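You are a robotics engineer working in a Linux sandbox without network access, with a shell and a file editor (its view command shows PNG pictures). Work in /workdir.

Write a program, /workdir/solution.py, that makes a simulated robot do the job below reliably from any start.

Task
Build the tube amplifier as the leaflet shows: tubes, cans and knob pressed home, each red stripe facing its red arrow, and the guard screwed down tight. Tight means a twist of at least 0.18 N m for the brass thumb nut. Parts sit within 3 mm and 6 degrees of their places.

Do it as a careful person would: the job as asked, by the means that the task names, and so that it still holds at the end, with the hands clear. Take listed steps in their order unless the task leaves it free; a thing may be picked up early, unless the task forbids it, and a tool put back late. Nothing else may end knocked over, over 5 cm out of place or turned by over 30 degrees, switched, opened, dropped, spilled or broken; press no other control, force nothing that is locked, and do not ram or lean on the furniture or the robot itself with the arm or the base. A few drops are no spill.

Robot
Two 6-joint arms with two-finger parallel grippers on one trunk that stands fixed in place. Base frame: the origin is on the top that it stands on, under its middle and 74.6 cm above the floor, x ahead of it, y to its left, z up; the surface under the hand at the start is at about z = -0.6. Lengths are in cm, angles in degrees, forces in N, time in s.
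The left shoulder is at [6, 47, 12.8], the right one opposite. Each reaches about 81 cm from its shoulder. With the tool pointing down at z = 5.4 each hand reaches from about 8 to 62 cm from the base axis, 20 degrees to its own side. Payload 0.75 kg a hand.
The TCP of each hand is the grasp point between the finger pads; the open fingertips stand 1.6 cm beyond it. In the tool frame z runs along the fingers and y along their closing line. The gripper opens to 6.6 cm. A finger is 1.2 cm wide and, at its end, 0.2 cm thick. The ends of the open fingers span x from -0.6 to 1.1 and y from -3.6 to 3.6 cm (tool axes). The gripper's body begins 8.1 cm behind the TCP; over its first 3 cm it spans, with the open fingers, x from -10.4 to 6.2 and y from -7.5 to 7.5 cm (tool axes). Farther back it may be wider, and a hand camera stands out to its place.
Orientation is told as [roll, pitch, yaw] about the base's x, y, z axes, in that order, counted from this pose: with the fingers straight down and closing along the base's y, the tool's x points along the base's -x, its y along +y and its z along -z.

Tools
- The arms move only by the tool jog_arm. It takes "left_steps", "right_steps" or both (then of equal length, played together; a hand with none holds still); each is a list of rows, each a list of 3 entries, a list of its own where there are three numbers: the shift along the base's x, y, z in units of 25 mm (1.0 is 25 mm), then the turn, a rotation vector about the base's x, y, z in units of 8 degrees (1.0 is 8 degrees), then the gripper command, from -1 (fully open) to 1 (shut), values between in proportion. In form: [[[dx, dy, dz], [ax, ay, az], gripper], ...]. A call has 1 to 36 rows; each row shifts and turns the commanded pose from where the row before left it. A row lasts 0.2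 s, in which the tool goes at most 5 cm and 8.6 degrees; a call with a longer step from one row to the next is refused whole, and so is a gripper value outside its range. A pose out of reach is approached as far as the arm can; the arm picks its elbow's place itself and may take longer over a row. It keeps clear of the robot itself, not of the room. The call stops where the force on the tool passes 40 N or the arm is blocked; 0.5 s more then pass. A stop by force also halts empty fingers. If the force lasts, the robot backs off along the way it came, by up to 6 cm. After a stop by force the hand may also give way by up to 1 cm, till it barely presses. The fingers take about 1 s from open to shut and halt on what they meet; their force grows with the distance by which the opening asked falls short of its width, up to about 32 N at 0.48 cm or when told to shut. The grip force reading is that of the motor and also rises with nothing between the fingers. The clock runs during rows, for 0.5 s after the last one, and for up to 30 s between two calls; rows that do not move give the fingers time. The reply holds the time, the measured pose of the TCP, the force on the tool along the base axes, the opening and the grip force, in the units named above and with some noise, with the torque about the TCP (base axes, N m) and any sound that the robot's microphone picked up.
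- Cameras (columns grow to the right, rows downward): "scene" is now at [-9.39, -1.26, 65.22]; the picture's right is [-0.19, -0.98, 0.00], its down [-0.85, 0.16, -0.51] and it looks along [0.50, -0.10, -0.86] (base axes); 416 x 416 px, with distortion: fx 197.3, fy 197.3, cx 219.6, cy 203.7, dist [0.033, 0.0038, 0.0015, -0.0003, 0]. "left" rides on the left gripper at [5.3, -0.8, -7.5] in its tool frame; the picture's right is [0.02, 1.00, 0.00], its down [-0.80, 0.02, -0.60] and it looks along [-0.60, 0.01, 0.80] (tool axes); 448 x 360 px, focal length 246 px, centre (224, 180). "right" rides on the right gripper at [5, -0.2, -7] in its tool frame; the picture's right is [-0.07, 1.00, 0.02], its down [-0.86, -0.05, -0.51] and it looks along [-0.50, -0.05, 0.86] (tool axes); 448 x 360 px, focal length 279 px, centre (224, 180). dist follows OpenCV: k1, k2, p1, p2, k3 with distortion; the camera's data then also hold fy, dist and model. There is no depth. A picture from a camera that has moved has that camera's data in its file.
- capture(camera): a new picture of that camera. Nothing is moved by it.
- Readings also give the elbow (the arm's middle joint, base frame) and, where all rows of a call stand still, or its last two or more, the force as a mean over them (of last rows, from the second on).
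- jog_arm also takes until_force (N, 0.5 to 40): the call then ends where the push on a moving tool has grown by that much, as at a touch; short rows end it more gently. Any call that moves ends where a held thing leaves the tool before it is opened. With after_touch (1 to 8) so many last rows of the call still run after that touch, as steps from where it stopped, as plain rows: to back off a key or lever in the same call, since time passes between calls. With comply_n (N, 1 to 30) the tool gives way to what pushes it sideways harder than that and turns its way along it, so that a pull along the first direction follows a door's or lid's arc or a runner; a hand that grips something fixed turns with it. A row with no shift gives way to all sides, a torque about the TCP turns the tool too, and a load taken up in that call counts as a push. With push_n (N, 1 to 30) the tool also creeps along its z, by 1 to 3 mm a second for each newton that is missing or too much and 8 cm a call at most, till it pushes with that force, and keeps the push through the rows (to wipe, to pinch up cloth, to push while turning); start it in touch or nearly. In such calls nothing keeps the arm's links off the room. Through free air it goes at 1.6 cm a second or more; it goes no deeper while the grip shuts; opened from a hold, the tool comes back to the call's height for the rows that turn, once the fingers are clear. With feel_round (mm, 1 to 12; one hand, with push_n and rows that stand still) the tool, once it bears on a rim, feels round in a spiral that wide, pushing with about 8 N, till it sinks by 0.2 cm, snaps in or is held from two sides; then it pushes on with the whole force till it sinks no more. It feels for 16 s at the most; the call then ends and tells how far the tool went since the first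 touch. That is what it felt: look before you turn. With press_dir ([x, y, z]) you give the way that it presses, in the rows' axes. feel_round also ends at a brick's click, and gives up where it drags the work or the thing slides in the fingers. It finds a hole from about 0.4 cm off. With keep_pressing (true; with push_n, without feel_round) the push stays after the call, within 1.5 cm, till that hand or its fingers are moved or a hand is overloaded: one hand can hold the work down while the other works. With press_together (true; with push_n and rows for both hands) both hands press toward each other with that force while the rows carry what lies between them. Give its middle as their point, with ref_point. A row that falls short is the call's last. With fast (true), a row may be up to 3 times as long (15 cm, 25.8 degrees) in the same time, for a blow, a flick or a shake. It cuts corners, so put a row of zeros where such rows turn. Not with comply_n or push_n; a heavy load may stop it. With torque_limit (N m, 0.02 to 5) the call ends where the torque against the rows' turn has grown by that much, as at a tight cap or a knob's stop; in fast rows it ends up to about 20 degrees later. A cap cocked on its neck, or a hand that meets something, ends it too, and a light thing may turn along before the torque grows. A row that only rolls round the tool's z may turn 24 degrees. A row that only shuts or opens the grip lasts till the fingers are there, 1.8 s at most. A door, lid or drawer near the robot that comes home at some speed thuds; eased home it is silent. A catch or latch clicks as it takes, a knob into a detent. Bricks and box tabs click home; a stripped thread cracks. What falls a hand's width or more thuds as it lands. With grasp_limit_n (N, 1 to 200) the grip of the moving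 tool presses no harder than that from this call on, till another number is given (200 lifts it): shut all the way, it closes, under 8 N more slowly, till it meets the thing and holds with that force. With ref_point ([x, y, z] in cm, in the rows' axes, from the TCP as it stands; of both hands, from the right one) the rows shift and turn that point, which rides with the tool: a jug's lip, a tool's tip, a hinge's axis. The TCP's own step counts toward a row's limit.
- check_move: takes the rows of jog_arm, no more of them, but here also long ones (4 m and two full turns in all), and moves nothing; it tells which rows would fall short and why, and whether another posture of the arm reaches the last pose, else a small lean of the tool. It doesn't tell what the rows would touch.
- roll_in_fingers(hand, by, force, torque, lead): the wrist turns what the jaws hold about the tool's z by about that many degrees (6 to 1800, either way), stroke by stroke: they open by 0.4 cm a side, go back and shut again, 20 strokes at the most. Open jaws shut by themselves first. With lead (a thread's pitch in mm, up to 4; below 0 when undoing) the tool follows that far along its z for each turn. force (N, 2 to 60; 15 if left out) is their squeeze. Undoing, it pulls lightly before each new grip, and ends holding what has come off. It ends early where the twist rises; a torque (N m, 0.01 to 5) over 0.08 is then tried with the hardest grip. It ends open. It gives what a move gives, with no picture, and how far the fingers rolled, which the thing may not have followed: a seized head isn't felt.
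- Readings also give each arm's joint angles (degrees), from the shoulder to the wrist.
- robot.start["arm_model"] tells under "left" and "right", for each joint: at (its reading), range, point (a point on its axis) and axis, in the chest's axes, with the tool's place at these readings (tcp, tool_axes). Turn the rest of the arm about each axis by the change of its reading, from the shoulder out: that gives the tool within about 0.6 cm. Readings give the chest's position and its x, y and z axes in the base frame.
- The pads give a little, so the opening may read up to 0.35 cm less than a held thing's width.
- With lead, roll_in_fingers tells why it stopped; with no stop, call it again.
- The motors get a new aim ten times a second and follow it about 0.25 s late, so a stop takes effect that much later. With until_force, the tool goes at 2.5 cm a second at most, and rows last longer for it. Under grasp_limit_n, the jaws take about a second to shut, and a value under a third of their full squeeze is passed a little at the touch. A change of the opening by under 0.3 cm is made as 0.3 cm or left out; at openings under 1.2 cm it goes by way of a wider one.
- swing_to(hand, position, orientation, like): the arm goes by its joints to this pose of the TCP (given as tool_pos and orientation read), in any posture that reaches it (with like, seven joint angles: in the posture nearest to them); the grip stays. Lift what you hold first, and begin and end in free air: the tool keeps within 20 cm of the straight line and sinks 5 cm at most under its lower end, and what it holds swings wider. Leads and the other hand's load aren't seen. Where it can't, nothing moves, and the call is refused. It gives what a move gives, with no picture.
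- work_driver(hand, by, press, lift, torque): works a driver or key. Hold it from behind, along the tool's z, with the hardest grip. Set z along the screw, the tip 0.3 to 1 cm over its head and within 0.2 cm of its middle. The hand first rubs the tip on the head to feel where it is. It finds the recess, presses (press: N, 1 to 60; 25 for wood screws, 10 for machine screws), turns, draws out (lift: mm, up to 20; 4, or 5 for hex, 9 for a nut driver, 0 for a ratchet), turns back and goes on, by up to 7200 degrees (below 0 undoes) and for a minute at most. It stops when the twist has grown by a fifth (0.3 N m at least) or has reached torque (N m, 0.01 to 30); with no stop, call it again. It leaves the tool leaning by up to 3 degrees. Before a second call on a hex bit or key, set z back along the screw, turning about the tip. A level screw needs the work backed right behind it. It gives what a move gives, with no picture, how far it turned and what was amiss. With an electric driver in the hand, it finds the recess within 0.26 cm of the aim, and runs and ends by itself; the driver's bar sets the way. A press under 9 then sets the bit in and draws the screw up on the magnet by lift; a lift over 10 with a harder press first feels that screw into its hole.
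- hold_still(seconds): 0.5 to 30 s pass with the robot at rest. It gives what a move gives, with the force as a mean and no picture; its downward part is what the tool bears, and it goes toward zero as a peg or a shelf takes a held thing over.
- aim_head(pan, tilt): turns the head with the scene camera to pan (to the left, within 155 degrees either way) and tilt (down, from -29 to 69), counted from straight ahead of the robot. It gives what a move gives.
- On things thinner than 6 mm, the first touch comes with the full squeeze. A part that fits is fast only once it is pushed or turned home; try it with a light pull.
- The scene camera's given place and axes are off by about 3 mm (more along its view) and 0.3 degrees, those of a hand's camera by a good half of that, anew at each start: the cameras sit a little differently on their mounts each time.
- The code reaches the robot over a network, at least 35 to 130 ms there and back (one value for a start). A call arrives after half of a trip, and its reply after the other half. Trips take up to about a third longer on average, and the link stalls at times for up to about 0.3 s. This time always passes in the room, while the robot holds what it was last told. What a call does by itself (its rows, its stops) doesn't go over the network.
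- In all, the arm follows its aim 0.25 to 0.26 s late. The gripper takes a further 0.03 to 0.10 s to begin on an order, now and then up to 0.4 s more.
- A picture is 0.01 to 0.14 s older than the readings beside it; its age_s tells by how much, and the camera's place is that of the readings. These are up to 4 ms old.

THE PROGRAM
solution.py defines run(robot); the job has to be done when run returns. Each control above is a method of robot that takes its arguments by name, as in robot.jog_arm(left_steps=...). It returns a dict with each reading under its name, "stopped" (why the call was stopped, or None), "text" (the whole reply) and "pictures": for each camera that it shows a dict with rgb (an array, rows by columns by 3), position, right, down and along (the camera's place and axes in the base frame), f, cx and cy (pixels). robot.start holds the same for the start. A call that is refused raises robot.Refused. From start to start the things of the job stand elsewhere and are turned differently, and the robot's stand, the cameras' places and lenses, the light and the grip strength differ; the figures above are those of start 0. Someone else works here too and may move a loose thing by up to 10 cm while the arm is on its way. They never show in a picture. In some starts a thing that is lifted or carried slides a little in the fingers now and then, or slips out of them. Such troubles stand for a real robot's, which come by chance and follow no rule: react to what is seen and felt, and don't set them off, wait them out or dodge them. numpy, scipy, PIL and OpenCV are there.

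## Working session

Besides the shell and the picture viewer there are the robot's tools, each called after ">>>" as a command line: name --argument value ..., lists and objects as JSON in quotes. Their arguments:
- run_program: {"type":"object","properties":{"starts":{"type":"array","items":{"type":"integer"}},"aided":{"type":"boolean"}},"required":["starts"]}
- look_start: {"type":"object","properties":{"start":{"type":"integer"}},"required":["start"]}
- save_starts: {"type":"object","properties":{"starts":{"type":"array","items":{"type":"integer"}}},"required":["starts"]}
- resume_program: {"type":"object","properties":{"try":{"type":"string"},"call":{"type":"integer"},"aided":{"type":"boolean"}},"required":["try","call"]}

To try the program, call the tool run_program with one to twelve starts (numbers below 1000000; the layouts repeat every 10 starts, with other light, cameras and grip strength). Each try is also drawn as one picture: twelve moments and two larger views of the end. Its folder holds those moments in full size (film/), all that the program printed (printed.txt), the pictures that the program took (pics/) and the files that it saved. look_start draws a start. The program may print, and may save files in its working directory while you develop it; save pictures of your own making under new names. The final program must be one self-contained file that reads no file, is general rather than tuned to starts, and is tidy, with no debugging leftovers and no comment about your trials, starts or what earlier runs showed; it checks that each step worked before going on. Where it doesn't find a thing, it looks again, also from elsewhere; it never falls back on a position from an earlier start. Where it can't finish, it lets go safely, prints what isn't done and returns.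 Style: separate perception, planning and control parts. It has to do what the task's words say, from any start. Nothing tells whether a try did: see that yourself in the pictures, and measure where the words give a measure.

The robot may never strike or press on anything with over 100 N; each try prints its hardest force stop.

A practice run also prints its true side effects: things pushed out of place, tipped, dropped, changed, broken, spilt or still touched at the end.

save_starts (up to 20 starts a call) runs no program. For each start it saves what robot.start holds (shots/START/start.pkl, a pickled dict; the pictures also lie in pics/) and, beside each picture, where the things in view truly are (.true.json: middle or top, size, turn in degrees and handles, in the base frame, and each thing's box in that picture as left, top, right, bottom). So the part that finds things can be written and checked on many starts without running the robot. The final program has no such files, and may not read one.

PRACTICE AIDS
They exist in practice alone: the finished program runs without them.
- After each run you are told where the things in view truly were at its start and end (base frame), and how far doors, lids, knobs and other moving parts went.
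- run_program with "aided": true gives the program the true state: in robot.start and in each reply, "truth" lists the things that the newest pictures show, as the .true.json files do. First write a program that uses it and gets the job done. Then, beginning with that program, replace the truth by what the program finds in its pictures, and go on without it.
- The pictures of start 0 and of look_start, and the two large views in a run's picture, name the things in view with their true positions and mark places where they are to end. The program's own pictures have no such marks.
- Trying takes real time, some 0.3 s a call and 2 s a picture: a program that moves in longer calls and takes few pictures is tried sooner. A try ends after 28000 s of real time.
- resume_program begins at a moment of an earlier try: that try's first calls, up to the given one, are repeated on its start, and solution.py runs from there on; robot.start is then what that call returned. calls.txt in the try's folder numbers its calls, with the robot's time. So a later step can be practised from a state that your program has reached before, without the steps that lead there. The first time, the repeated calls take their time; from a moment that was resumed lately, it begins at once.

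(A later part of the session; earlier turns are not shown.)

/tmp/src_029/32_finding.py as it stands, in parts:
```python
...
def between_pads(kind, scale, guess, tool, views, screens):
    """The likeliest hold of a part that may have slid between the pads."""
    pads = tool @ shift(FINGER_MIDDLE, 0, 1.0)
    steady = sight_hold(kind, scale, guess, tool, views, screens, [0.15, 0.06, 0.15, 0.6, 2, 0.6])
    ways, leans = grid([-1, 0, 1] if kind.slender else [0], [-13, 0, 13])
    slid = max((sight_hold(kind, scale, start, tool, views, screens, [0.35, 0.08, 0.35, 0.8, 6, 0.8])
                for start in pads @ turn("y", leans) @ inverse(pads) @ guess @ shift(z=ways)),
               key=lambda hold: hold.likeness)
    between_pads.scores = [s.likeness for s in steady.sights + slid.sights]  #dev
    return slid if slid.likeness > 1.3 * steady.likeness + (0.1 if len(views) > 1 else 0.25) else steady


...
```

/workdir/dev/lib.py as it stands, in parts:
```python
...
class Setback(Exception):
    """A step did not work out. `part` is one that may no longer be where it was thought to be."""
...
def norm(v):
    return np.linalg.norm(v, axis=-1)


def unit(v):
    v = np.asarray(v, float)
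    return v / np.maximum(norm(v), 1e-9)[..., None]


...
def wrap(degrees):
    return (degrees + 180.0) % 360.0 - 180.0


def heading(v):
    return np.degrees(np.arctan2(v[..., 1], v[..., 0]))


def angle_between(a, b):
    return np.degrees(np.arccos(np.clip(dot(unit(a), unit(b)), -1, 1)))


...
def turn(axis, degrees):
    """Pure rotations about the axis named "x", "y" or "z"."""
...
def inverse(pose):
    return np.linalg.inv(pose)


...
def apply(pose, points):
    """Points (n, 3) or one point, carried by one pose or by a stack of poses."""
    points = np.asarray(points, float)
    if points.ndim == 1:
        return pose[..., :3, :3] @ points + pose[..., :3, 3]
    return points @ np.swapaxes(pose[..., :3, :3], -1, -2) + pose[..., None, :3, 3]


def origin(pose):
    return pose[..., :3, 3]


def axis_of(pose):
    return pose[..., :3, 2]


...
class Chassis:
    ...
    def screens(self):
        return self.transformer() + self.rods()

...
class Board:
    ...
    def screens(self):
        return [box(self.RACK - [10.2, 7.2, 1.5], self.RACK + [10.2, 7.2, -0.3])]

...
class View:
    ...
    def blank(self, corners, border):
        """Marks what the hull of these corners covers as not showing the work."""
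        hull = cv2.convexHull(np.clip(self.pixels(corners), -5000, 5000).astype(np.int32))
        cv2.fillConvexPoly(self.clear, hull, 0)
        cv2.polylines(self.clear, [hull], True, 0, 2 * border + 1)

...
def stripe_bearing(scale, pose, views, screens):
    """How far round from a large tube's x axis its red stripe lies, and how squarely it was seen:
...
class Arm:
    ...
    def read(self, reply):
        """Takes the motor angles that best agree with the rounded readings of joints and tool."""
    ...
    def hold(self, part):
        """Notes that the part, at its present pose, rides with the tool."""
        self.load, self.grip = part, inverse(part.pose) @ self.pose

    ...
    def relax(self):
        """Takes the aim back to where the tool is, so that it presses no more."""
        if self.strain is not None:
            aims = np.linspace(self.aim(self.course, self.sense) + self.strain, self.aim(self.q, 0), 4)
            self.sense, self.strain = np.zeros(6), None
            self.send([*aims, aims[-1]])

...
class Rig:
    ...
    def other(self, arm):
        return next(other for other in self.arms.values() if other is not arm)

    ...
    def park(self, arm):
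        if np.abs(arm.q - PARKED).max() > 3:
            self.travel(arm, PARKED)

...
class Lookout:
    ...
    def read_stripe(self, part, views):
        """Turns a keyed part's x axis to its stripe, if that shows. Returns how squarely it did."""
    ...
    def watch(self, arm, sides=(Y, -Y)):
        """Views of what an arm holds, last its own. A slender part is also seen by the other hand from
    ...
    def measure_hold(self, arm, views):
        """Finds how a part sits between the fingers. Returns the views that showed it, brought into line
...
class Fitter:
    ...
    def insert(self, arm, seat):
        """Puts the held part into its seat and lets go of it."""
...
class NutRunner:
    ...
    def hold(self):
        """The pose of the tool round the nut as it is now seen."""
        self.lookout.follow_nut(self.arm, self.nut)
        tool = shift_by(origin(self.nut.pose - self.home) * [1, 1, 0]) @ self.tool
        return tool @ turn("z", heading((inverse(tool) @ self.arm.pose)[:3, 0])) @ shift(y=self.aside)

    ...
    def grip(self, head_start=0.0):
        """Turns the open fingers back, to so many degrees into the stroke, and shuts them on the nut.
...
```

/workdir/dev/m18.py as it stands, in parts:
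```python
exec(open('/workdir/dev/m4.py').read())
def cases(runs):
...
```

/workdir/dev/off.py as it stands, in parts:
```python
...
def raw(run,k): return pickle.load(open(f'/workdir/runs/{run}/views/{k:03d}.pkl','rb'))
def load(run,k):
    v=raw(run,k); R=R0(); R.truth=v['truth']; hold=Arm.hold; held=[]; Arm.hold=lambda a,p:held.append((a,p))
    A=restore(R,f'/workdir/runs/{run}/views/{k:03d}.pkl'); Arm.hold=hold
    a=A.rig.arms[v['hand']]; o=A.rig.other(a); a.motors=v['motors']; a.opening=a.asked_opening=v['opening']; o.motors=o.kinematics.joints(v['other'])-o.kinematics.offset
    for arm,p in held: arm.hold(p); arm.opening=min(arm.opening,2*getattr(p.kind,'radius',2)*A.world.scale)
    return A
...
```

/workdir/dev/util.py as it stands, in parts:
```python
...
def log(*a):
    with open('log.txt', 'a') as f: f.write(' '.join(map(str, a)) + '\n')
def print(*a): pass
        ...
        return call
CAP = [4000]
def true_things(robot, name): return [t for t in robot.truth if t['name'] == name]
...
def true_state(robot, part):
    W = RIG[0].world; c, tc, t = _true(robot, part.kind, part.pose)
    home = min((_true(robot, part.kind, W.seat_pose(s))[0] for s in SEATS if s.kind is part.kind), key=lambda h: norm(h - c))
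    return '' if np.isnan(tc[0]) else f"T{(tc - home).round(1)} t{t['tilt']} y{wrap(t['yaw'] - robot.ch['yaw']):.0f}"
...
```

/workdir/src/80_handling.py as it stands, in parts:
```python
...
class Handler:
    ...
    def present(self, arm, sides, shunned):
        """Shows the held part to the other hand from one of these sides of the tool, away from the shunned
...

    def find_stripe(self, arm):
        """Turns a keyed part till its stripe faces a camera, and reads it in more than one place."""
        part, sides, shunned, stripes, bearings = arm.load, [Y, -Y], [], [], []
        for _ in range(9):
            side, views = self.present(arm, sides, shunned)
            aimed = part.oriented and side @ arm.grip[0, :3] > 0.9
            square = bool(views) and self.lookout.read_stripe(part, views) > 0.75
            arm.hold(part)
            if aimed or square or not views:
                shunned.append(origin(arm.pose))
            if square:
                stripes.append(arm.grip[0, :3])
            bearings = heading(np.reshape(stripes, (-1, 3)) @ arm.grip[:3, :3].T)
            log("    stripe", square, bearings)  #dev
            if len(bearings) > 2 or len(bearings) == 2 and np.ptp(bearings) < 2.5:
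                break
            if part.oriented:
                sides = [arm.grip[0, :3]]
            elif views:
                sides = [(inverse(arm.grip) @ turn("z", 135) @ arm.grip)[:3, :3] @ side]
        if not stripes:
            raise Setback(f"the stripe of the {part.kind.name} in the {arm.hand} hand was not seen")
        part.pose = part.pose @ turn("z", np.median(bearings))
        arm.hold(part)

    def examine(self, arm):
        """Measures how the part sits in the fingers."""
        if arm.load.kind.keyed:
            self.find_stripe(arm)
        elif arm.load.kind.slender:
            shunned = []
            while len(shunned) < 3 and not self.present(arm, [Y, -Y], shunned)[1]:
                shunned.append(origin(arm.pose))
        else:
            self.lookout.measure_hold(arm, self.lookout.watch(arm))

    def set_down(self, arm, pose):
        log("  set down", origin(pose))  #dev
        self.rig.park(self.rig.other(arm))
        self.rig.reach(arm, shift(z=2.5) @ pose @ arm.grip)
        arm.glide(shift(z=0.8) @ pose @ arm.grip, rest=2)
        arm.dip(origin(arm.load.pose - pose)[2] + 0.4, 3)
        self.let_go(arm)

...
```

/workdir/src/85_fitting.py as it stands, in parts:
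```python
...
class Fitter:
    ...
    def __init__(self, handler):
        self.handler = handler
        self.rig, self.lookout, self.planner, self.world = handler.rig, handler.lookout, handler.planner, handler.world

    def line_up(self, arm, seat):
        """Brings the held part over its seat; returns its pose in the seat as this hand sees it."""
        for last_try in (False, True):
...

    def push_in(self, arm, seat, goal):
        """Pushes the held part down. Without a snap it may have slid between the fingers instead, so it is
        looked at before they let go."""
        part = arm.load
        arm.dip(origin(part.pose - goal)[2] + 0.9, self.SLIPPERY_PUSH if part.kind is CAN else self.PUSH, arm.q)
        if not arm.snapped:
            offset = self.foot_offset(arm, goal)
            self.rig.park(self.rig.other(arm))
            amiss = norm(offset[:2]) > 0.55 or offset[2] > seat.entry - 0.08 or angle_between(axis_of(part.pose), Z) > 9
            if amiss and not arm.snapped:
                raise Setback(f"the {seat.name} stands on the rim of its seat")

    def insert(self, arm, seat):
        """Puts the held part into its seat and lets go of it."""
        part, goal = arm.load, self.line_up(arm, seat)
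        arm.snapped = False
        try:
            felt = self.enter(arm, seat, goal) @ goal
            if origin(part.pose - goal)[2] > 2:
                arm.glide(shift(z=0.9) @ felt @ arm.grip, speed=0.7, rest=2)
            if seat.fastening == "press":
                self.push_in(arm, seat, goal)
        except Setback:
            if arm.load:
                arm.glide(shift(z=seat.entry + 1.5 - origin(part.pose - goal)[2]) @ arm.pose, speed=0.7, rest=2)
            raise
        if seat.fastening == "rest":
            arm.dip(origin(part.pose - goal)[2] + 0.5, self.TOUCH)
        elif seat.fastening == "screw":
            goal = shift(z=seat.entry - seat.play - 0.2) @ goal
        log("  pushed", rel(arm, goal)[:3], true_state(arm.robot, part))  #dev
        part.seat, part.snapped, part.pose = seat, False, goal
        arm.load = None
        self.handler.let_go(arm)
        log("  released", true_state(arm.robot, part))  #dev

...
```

View /tmp/m.png

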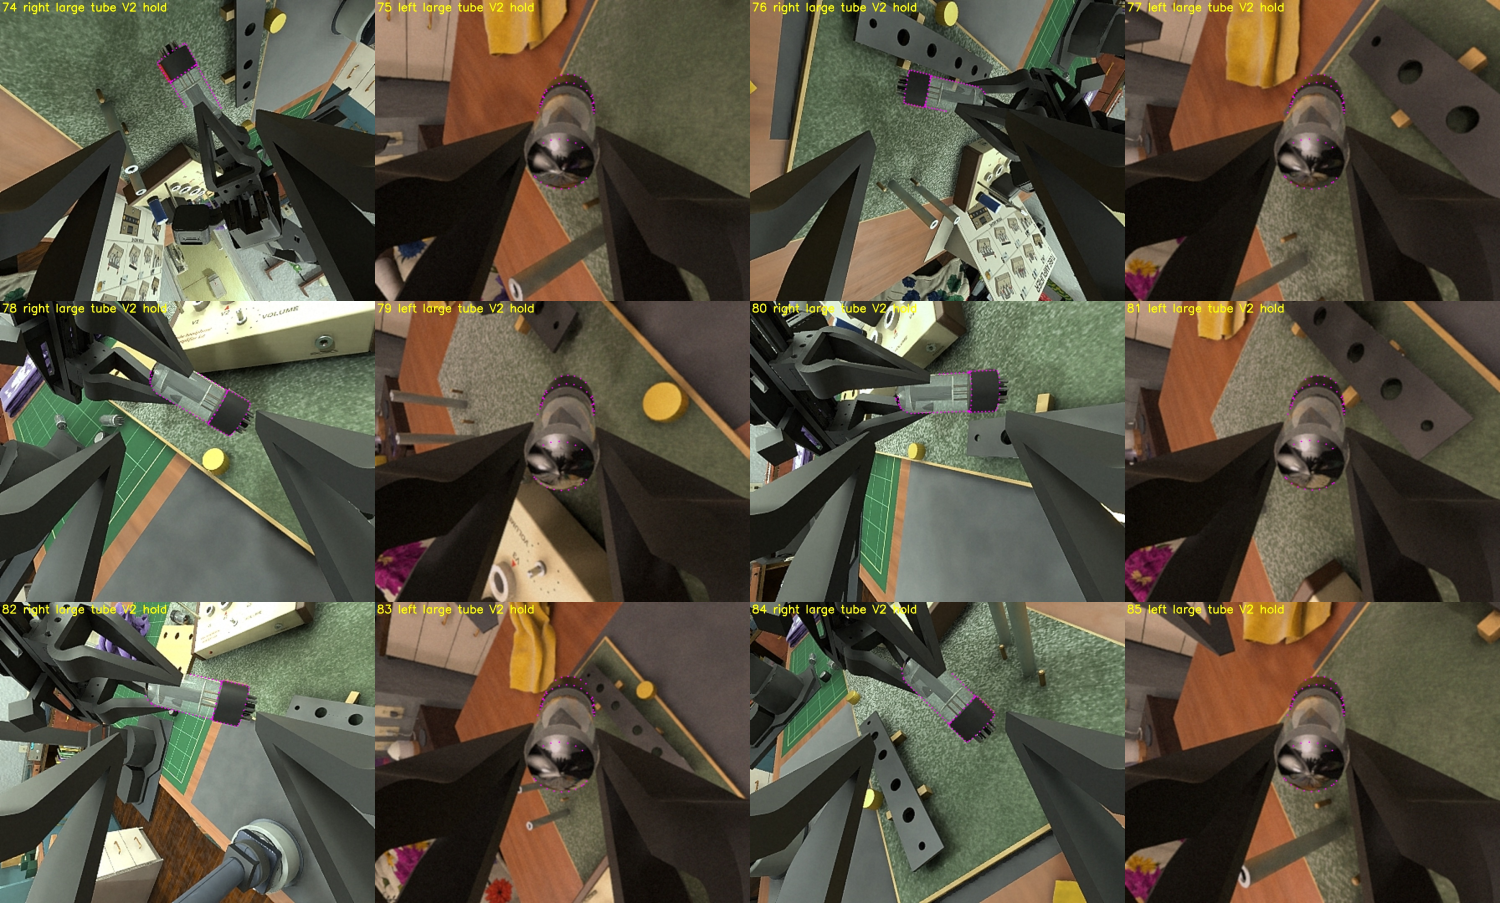

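```bash
cd /workdir && python3 - <<'EOF'
import sys
sys.path.insert(0,'/workdir/dev'); from ed import *
cut('src/80_handling.py','    def find_stripe(self, arm):','    def set_down(self','''    def find_stripe(self, arm):
        """Turns a keyed part till its stripe faces a camera, and reads it till two readings agree. A mere
        glimpse of red is followed up only where the part has not been seen to be blank."""
        part, sides, shunned, stripes, blanks = arm.load, [Y, -Y], [], [], []
        for _ in range(10):
            side, views = self.present(arm, sides, shunned[-2:])
            shunned.append(origin(arm.pose))
            squareness = self.lookout.read_stripe(part, views)
            arm.hold(part)
            if squareness > 0.75:
                stripes.append(arm.grip[0, :3])
                agreeing = [bearing for bearing in heading(stripes @ arm.grip[:3, :3].T) if abs(bearing) < 2.5]
                log("    readings", heading(stripes @ arm.grip[:3, :3].T))  #dev
                if len(agreeing) > 1:
                    part.pose = part.pose @ turn("z", np.mean(agreeing))
                    return arm.hold(part)
            elif squareness < 0.25 and len(views) > 1:
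                blanks.append(side)
            around = (inverse(arm.grip) @ turn("z", np.arange(0, 360, 15)))[:, :3, 0]
            searched = np.max([-np.ones(len(around))] + [around @ blank for blank in blanks], 0)
            glimpsed = squareness >= 0.25 or part.oriented and searched[0] < 0.7
            sides = [around[0 if glimpsed else np.argmin(searched)]]
        raise Setback(f"the stripe of the {part.kind.name} in the {arm.hand} hand could not be read")

    def examine(self, arm):
        """Measures how the part sits in the fingers. That a slender one has swung between them shows
        best along their closing line."""
        if arm.load.kind.keyed:
            self.find_stripe(arm)
        if arm.load.kind.slender:
            shunned = []
            while len(shunned) < 3 and len(self.present(arm, [Y, -Y], shunned)[1]) < 2:
                shunned.append(origin(arm.pose))
        else:
            self.lookout.measure_hold(arm, self.lookout.watch(arm))

''')
sub('src/32_finding.py','''    return slid if slid.likeness > 1.3 * steady.likeness + (0.1 if len(views) > 1 else 0.25) else steady
''','''    from_side = any(abs(unit(view.eye - origin(pads)) @ pads[:3, 1]) > 0.5 for view in views)
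    return slid if slid.likeness > 1.3 * steady.likeness + (0.1 if from_side else 0.25) else steady
''')
EOF
./build.sh dev/util.py dev/e13.py; cat dev/m18.py; python3 dev/m18.py 029 030 | cut -c1-170
```

```text
exec(open('/workdir/dev/m4.py').read())
def cases(runs):
    for f in sorted(sum((glob.glob(f'/workdir/runs/{r}_*/log.txt') for r in runs),[])):
        seat=''; k=None
        for l in open(f):
            if l.startswith('=='): seat=l
            if 'large' not in seat: continue
            m=re.match(r'\s+hold (\d+) .* (\d) err',l)
            if m: h=(int(m[1]),int(m[2])); st=[]
            if l.startswith('    stripe'): k=h if 'h' in dir() else None; st=(st if 'st' in dir() else [])+[l.split()[1]]
            m=re.match(r'\s+rim .* y(-?\d+)',l)
            if m and k: yield f.split('/')[3],k[0],k[1],int(m[1]),st; k=None
if sys.argv[0].endswith('m18.py'):
    C=list(cases(sys.argv[1:])); print(sorted(c[3] for c in C))
    tiles=[]
    for r,k,n,y,st in sorted(C,key=lambda c:-abs(c[3]))[:12]:
        v=raw(r,k+n-1); w=V(r,k); pose=[p[1] for p in raw(r,k+n)['parts'] if p[3]][0]; nxt=raw(r,k+n)
        pose=v['tool']@inverse(nxt['tool'])@pose; sc=v['scale']
        pose=fit_shape(LARGE_TUBE,sc,held_sight(LARGE_TUBE,sc,pose,v['tool'],w,[],[.3,.3,.3,1,2,1]).pose,[w],[.1,.1,.03,.3,.3,.01],(3,2)).pose
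        c=w.pixels(apply(pose,sc*2.5*Z)); x0,y0=(c-45).astype(int); im=cv2.copyMakeBorder(w.rgb,99,99,99,99,0)[y0+99:y0+189,x0+99:x0+189]
        im=cv2.resize(im,None,fx=4,fy=4,interpolation=cv2.INTER_CUBIC)
        for P,col in ((visible_edges(LARGE_TUBE,sc,pose,w).points,(255,0,255)),(sc*STRIPE,(0,255,0))):
            for q in w.pixels(apply(pose,P)): cv2.circle(im,tuple((((q-[x0,y0])+.5)*64-8).astype(int).tolist()),16,col,-1,cv2.LINE_AA,4)
        cv2.putText(im,f'{r[-2:]}:{k} y{y} {st} h{heading(apply(inverse(pose),w.eye)):.0f}',(3,16),0,.5,(255,255,0),1); tiles.append(im)
    cv2.imwrite('/tmp/m.png',np.vstack([np.hstack(tiles[i:i+4]) for i in (0,4,8)])[...,::-1])
[-1, -1, -1, -1, -1, -1, -1, -1, -1, -1, -1, -1, -1, -1, -1, -1, -1, -1, -1, -1, -1, -1, 0, 0, 0, 0, 0, 0, 0, 0, 0, 0, 0, 0, 1, 1, 1, 1, 1, 1, 1, 1, 1, 1, 1, 2, 2, 3, 5]
```

View /tmp/m.png

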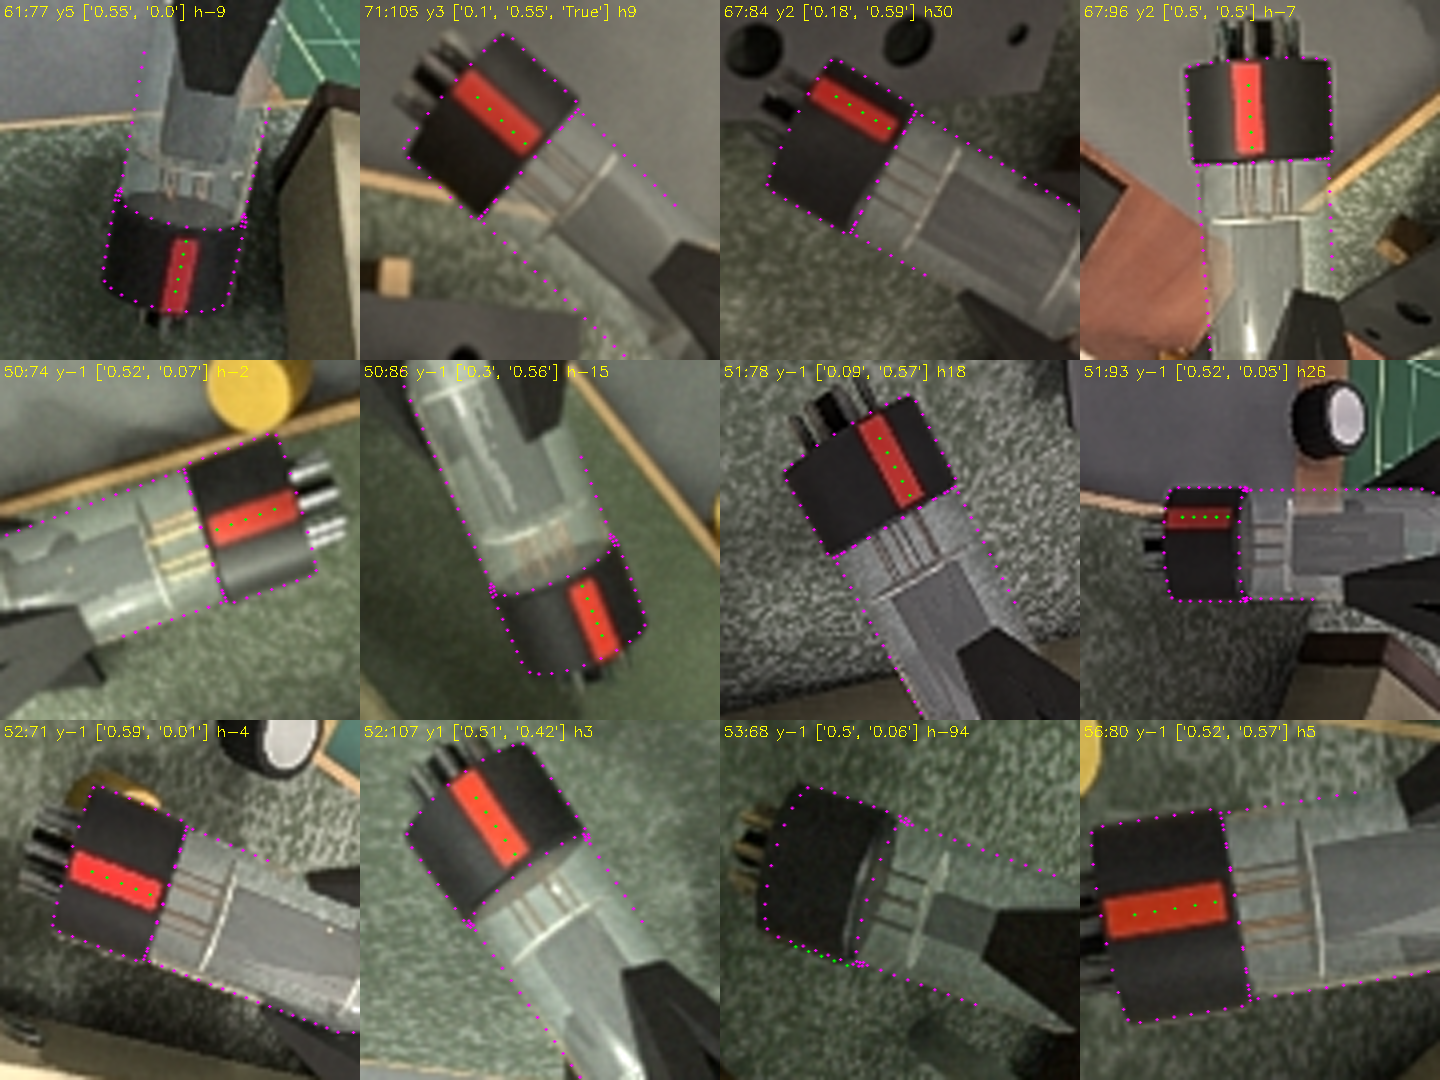

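```bash
cd /workdir && for r in 030_start71 029_start61; do awk '/^== large/{p=1} /^== small/{p=0} p' runs/$r/log.txt | grep "^==\|chassis\|  rim" | cut -c1-170; done; python3 - <<'EOF'
exec(open('/workdir/dev/off.py').read())
for k in (86,87,88,89,90,103,104,105,106,107):
    v=raw('030_start71',k); print(k,v['hand'],v['motors'].round(),[(t['centre'],t['yaw'],t['tilt']) for t in v['truth'] if 'large' in t['name'] and t['centre'][2]>4], [(heading(p[1][:3,0]).round(1)) for p in v['parts'] if p[3] or p[4]])
EOF
```

```text
== large tube V2 416 765.5 40
    chassis [ 0.    0.    0.01  0.   -0.01 -0.03] 0.97 240 C[37.2, 10.9] 156.0 W[37.2 10.8  5.4] 155.4
    chassis [ 0.01 -0.02  0.03  0.04 -0.07 -0.  ] 0.92 135 C[37.2, 10.9] 156.0 W[37.2 10.8  5.4] 155.4
  rim [0.74 0.02 0.96] T[0.8 0.4 0.9] t1 y-1
== large tube V3 585 1070.2 56
    chassis [-0.01 -0.01  0.06  0.03 -0.01 -0.03] 0.96 221 C[37.2, 10.9] 156.0 W[37.2 10.8  5.4] 155.4
    chassis [ 0.    0.01  0.   -0.    0.01  0.04] 0.9 61 C[37.2, 10.9] 156.0 W[37.2 10.8  5.4] 155.4
  rim [0.25 0.52 1.08] T[0.2 0.6 0.9] t1 y3
== large tube V2 349 622.0 32
    chassis [ 0.01  0.01  0.   -0.01 -0.02  0.01] 1.0 242 C[37.3, 10.9] 156.0 W[37.2 10.8  5.5] 155.4
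    chassis [-0.01  0.02 -0.01  0.   -0.   -0.02] 0.86 35 C[37.3, 10.9] 156.0 W[37.2 10.8  5.5] 155.4
  rim [0.22 0.71 0.97] T[0.2 0.7 0.9] t0 y5
== large tube V3 450 797.7 46
    chassis [-0.02  0.01 -0.01  0.01 -0.    0.02] 0.94 199 C[37.3, 10.9] 156.0 W[37.2 10.8  5.5] 155.4
    chassis [-0.03  0.02  0.   -0.01 -0.03 -0.02] 0.81 68 C[37.3, 10.9] 156.0 W[37.2 10.8  5.5] 155.4
  rim [-0.64 -0.18  1.02] T[-0.8 -0.1  1. ] t2 y-1
86 right [ 65.  29.  64.  34.  64. 105.] [([19.9, 13.6, 13.2], 10.0, 69)] [np.float64(-91.0)]
87 left [ 54. -21. 157. 134.  32.  61.] [([19.9, 13.6, 13.2], 10.0, 69)] [np.float64(-91.0)]
88 left [ 47.  30.  61.  -0.  90. -34.] [([39.9, 10.7, 12.5], 155.0, 1)] [np.float64(65.7)]
89 right [ 77.  17.  86. -41.  47. 101.] [([40.3, 10.6, 10.8], 154.0, 2)] [np.float64(65.4)]
90 left [ 47.  31.  63.  -0.  87. -34.] [([40.3, 10.6, 10.8], 154.0, 2)] [np.float64(65.4)]
103 right [ 24.   7.  90.  36.  85. -53.] [([40.0, 10.2, 9.9], 154.0, 0), ([34.2, -14.0, 12.6], -7.0, 46)] [np.float64(-109.4)]
104 left [  58.   35.   64.   32.   43. -149.] [([40.0, 10.2, 9.9], 154.0, 0), ([34.2, -14.0, 12.6], -7.0, 46)] [np.float64(-109.4)]
105 right [ 23.  -4. 124.  54.  80. -15.] [([40.0, 10.2, 9.9], 154.0, 0), ([19.9, -14.3, 9.4], -28.0, 61)] [np.float64(-84.0)]
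106 left [  59.   45.   63.   67.   69. -159.] [([40.0, 10.2, 9.9], 154.0, 0), ([19.9, -14.3, 9.4], -28.0, 61)] [np.float64(-84.0)]
107 left [50. 18. 79.  0. 82. 27.] [([40.0, 10.2, 9.9], 154.0, 0), ([34.7, 12.6, 12.3], 160.0, 1)] [np.float64(65.8)]
```

```bash
cd /workdir && cat > dev/m20.py <<'EOF'
exec(open('/workdir/dev/m18.py').read())
rows=[]
for r,k,n,y,st in cases(['027','028','029','030']):
    v=raw(r,k+n-1); o=raw(r,k); h=raw(r,k+n)
    P=[p[1] for p in h['parts'] if p[3]]
    if not P: continue
    t=min((t for t in h['truth'] if 'large' in t['name']),key=lambda t:norm(t['centre']-origin(P[0])))
    err=wrap(t['yaw']-90-heading(P[0][:3,0])); s=1 if v['hand']=='left' else -1
    rows.append((err,y,r,v['hand'][0],v['motors'][3:].round().tolist(),h['motors'][5].round(),v['tool'][2,1].round(1),o['motors'][3:].round().tolist(),heading(inverse(h['tool'])[:3,:3]@P[0][:3,0]).round()))
for x in sorted(rows): print(round(x[0],1),*x[1:])
EOF
python3 dev/m20.py | awk 'NR<8 || NR%4==0 || $1>1.2'
```

```text
-8.4 -8 027_start35 r [78.0, 53.0, -50.0] 2.0 0.8 [15.0, 60.0, 59.0] 37.0
-7.2 -8 027_start39 r [89.0, 38.0, -67.0] -11.0 0.7 [-21.0, 46.0, 82.0] 65.0
-3.2 -14 027_start34 l [61.0, 28.0, -6.0] -47.0 -0.7 [48.0, 54.0, -5.0] -91.0
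-3.2 -4 027_start39 r [38.0, 70.0, -23.0] -28.0 0.6 [-35.0, 40.0, 87.0] 84.0
-1.6 -1 028_start37 l [60.0, 43.0, -3.0] -29.0 -0.7 [22.0, 35.0, 43.0] -82.0
-1.4 -1 030_start72 l [24.0, 30.0, 8.0] -84.0 -0.4 [71.0, 63.0, 14.0] -130.0
-1.4 -1 030_start72 r [20.0, 38.0, -117.0] 147.0 -0.6 [62.0, 82.0, 6.0] -91.0
-1.4 -2 027_start38 r [58.0, 82.0, -123.0] 30.0 -0.1 [-25.0, 46.0, 77.0] -162.0
-0.9 -1 030_start74 l [54.0, 68.0, -30.0] -44.0 -0.7 [18.0, 30.0, 55.0] -95.0
-0.8 0 028_start42 l [59.0, 61.0, 52.0] -48.0 -0.3 [96.0, 50.0, 110.0] -95.0
-0.6 -1 029_start50 r [66.0, 29.0, 127.0] -89.0 -0.5 [58.0, 57.0, 79.0] -59.0
-0.4 -2 028_start42 r [35.0, 64.0, -19.0] -16.0 0.5 [24.0, 26.0, 12.0] 74.0
-0.3 -1 029_start61 l [26.0, 56.0, -13.0] 148.0 -0.3 [72.0, 67.0, 6.0] -146.0
-0.1 0 028_start46 l [9.0, 39.0, -89.0] 147.0 0.6 [38.0, 67.0, -40.0] 101.0
-0.1 1 027_start35 r [53.0, 62.0, 105.0] 114.0 -0.5 [31.0, 26.0, 96.0] -73.0
0.0 -1 029_start51 l [31.0, 42.0, -146.0] 23.0 0.7 [35.0, 84.0, -53.0] 88.0
0.1 1 030_start75 r [35.0, 70.0, 154.0] 116.0 -0.5 [-13.0, 47.0, 23.0] -73.0
0.3 1 028_start54 l [46.0, 80.0, -28.0] -91.0 -0.7 [-20.0, 42.0, 82.0] -144.0
0.4 -1 029_start53 l [12.0, 50.0, -124.0] 39.0 0.6 [45.0, 72.0, -21.0] 1.0
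0.5 0 028_start43 l [60.0, 71.0, 12.0] -82.0 -0.8 [-1.0, 57.0, -87.0] -126.0
0.6 0 028_start58 l [-60.0, 31.0, -15.0] 5.0 0.8 [77.0, 73.0, 49.0] 130.0
0.9 1 030_start70 r [51.0, 46.0, -69.0] 20.0 0.2 [50.0, 63.0, -14.0] -168.0
1.1 1 030_start78 r [87.0, 44.0, -147.0] 28.0 -0.4 [51.0, 57.0, 18.0] -163.0
1.3 1 029_start68 r [58.0, 82.0, -124.0] 28.0 -0.1 [-25.0, 46.0, 75.0] -159.0
1.4 2 029_start67 l [52.0, 46.0, -110.0] -111.0 0.5 [-4.0, 40.0, 48.0] -164.0
1.4 0 029_start59 r [16.0, 49.0, 111.0] 21.0 0.2 [85.0, 64.0, 30.0] 47.0
1.4 0 029_start59 r [137.0, 32.0, 121.0] 63.0 -0.9 [35.0, 78.0, 64.0] -0.0
1.4 1 028_start49 r [41.0, 52.0, -9.0] -36.0 0.6 [-21.0, 54.0, 83.0] 90.0
1.5 1 029_start63 l [49.0, 62.0, -26.0] -35.0 -0.7 [-31.0, 80.0, 108.0] -79.0
1.6 1 028_start57 r [33.0, 67.0, 41.0] -2.0 0.3 [45.0, 26.0, -15.0] 58.0
1.6 1 030_start73 l [102.0, 34.0, 48.0] 47.0 -0.0 [16.0, 28.0, 58.0] 16.0
1.6 1 029_start68 l [-93.0, 29.0, -21.0] -36.0 0.7 [45.0, 54.0, -3.0] 89.0
1.7 1 027_start31 l [-147.0, 31.0, 30.0] -14.0 0.7 [30.0, 61.0, 23.0] 50.0
2.8 3 028_start33 l [40.0, 24.0, 138.0] 62.0 0.2 [49.0, 60.0, -20.0] 27.0
4.2 3 030_start71 l [67.0, 69.0, -159.0] 27.0 0.8 [54.0, 80.0, -15.0] 88.0
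4.6 5 029_start61 l [-32.0, 59.0, -24.0] 23.0 0.5 [63.0, 107.0, 43.0] 87.0
4.9 4 027_start30 r [81.0, 51.0, 111.0] -29.0 -0.8 [1.0, 56.0, 99.0] -119.0
```

```bash
cd /workdir && python3 - <<'EOF'
exec(open('/workdir/dev/off.py').read())
T=[]
for k in (102,104,106,107):
    v=raw('030_start71',k); im=cv2.resize(v['rgb'][70:240,180:290],None,fx=3.4,fy=3.4,interpolation=cv2.INTER_CUBIC); im=(255*(im/255.)**.6).astype(np.uint8)
    for x in range(0,im.shape[1],40): im[::6,x]=(0,255,255)
    T.append(im)
    P=[p[1] for p in v['parts'] if p[3]][0]; t=min((t for t in v['truth'] if 'large' in t['name']),key=lambda t:norm(t['centre']-origin(P)))
    print(k,v['opening'],apply(inverse(v['tool']),np.array(t['centre'],float)),t['tilt'],angle_between(axis_of(P),Z).round(1),t['yaw'],heading(P[:3,:3].T).round(1))
cv2.imwrite('/tmp/m.png',np.hstack(T)[...,::-1])
EOF
```

```text
102 2.75 [ 0.35 -0.03  3.04] 53 52.3 149.0 [ 49.5 148.4  64. ]
104 2.75 [ 0.51 -0.08  3.09] 46 46.2 -7.0 [-109.4   -8.6   92.1]
106 2.75 [0.41 0.   3.09] 61 61.3 -28.0 [-84.  -28.3  46.6]
107 2.73 [0.47 0.13 3.15] 1 0.4 160.0 [ 65.8 155.8 131.7]
```

View /tmp/m.png

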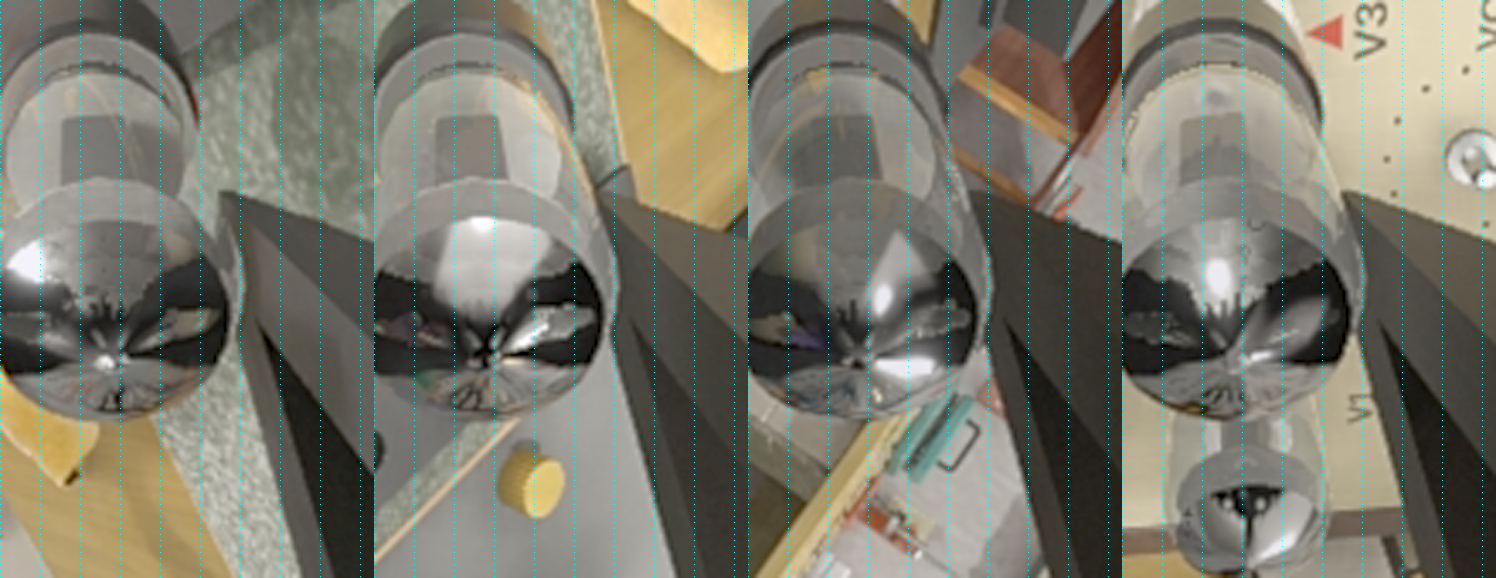

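```bash
cd /workdir && python3 - <<'EOF'
import sys
sys.path.insert(0,'/workdir/dev'); from ed import *
sub('src/85_fitting.py','''handler.planner, handler.world

    def line_up''','''handler.planner, handler.world
        self.rolled = []     # keyed parts that were taken out again to have their stripes read anew

    def line_up''','''    def push_in(self, arm, seat, goal):
''','''    def check_stripe(self, arm, seat, goal):
        """Looks whether the stripe of the held part faces the arrow. It may have rolled between the fingers."""
        part = arm.load
        arm.relax()
        views = self.lookout.measure_hold(arm, self.lookout.watch(arm, [arm.grip[0, :3]]))
        bearing, squareness = stripe_bearing(self.world.scale, part.pose, views, self.world.screens(part))
        self.rig.park(self.rig.other(arm))
        log("  checked", len(views), round(bearing + heading((inverse(goal) @ part.pose)[:3, 0]), 1), round(squareness, 2), true_state(arm.robot, part))  #dev
        if squareness > 0.75 and abs(bearing + heading((inverse(goal) @ part.pose)[:3, 0])) > 3:
            self.rolled.append(part)
            raise Setback(f"the stripe of the {seat.name} does not face its arrow")

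    def push_in(self, arm, seat, goal):
''','''            if seat.fastening == "press":
                self.push_in''','''            if part.kind.keyed and not arm.snapped and part not in self.rolled:
                self.check_stripe(arm, seat, goal)
            if seat.fastening == "press":
                self.push_in''')
sub('dev/util.py','CAP = [4000]','CAP = [4800]')
EOF
./build.sh dev/util.py dev/e13.py; (python3 dev/mock.py 3 2>&1 | tail -8) & python3 dev/mock.py 1 2>&1 | tail -8; wait
```

```text
3: caP4.7H.H... caP6.9H... laP4.3H.H....... laP5.2H.H....... smP5.4H.H... smP9.2H.H... knP0.4... piP0.8.. piP0.9.. guP0.5.. thP1.0..S['left', '270.0', '0'] thP1.2..S['left', '270.0', '0'] | 1193 1939 cpu 74
1: caP5.1H.H... caP4.8H.H... laP4.4H.H........ laP5.0H.H....... smP5.5H.H... smP8.6H.H... knP0.4... piP1.4.. piP0.9.. guP1.6.. thP4.2DP2.2..S['left', '50.0', '10'] thP3.1DP1.1..S['left', '270.0', '0'] | 1291 2061 cpu 104
```

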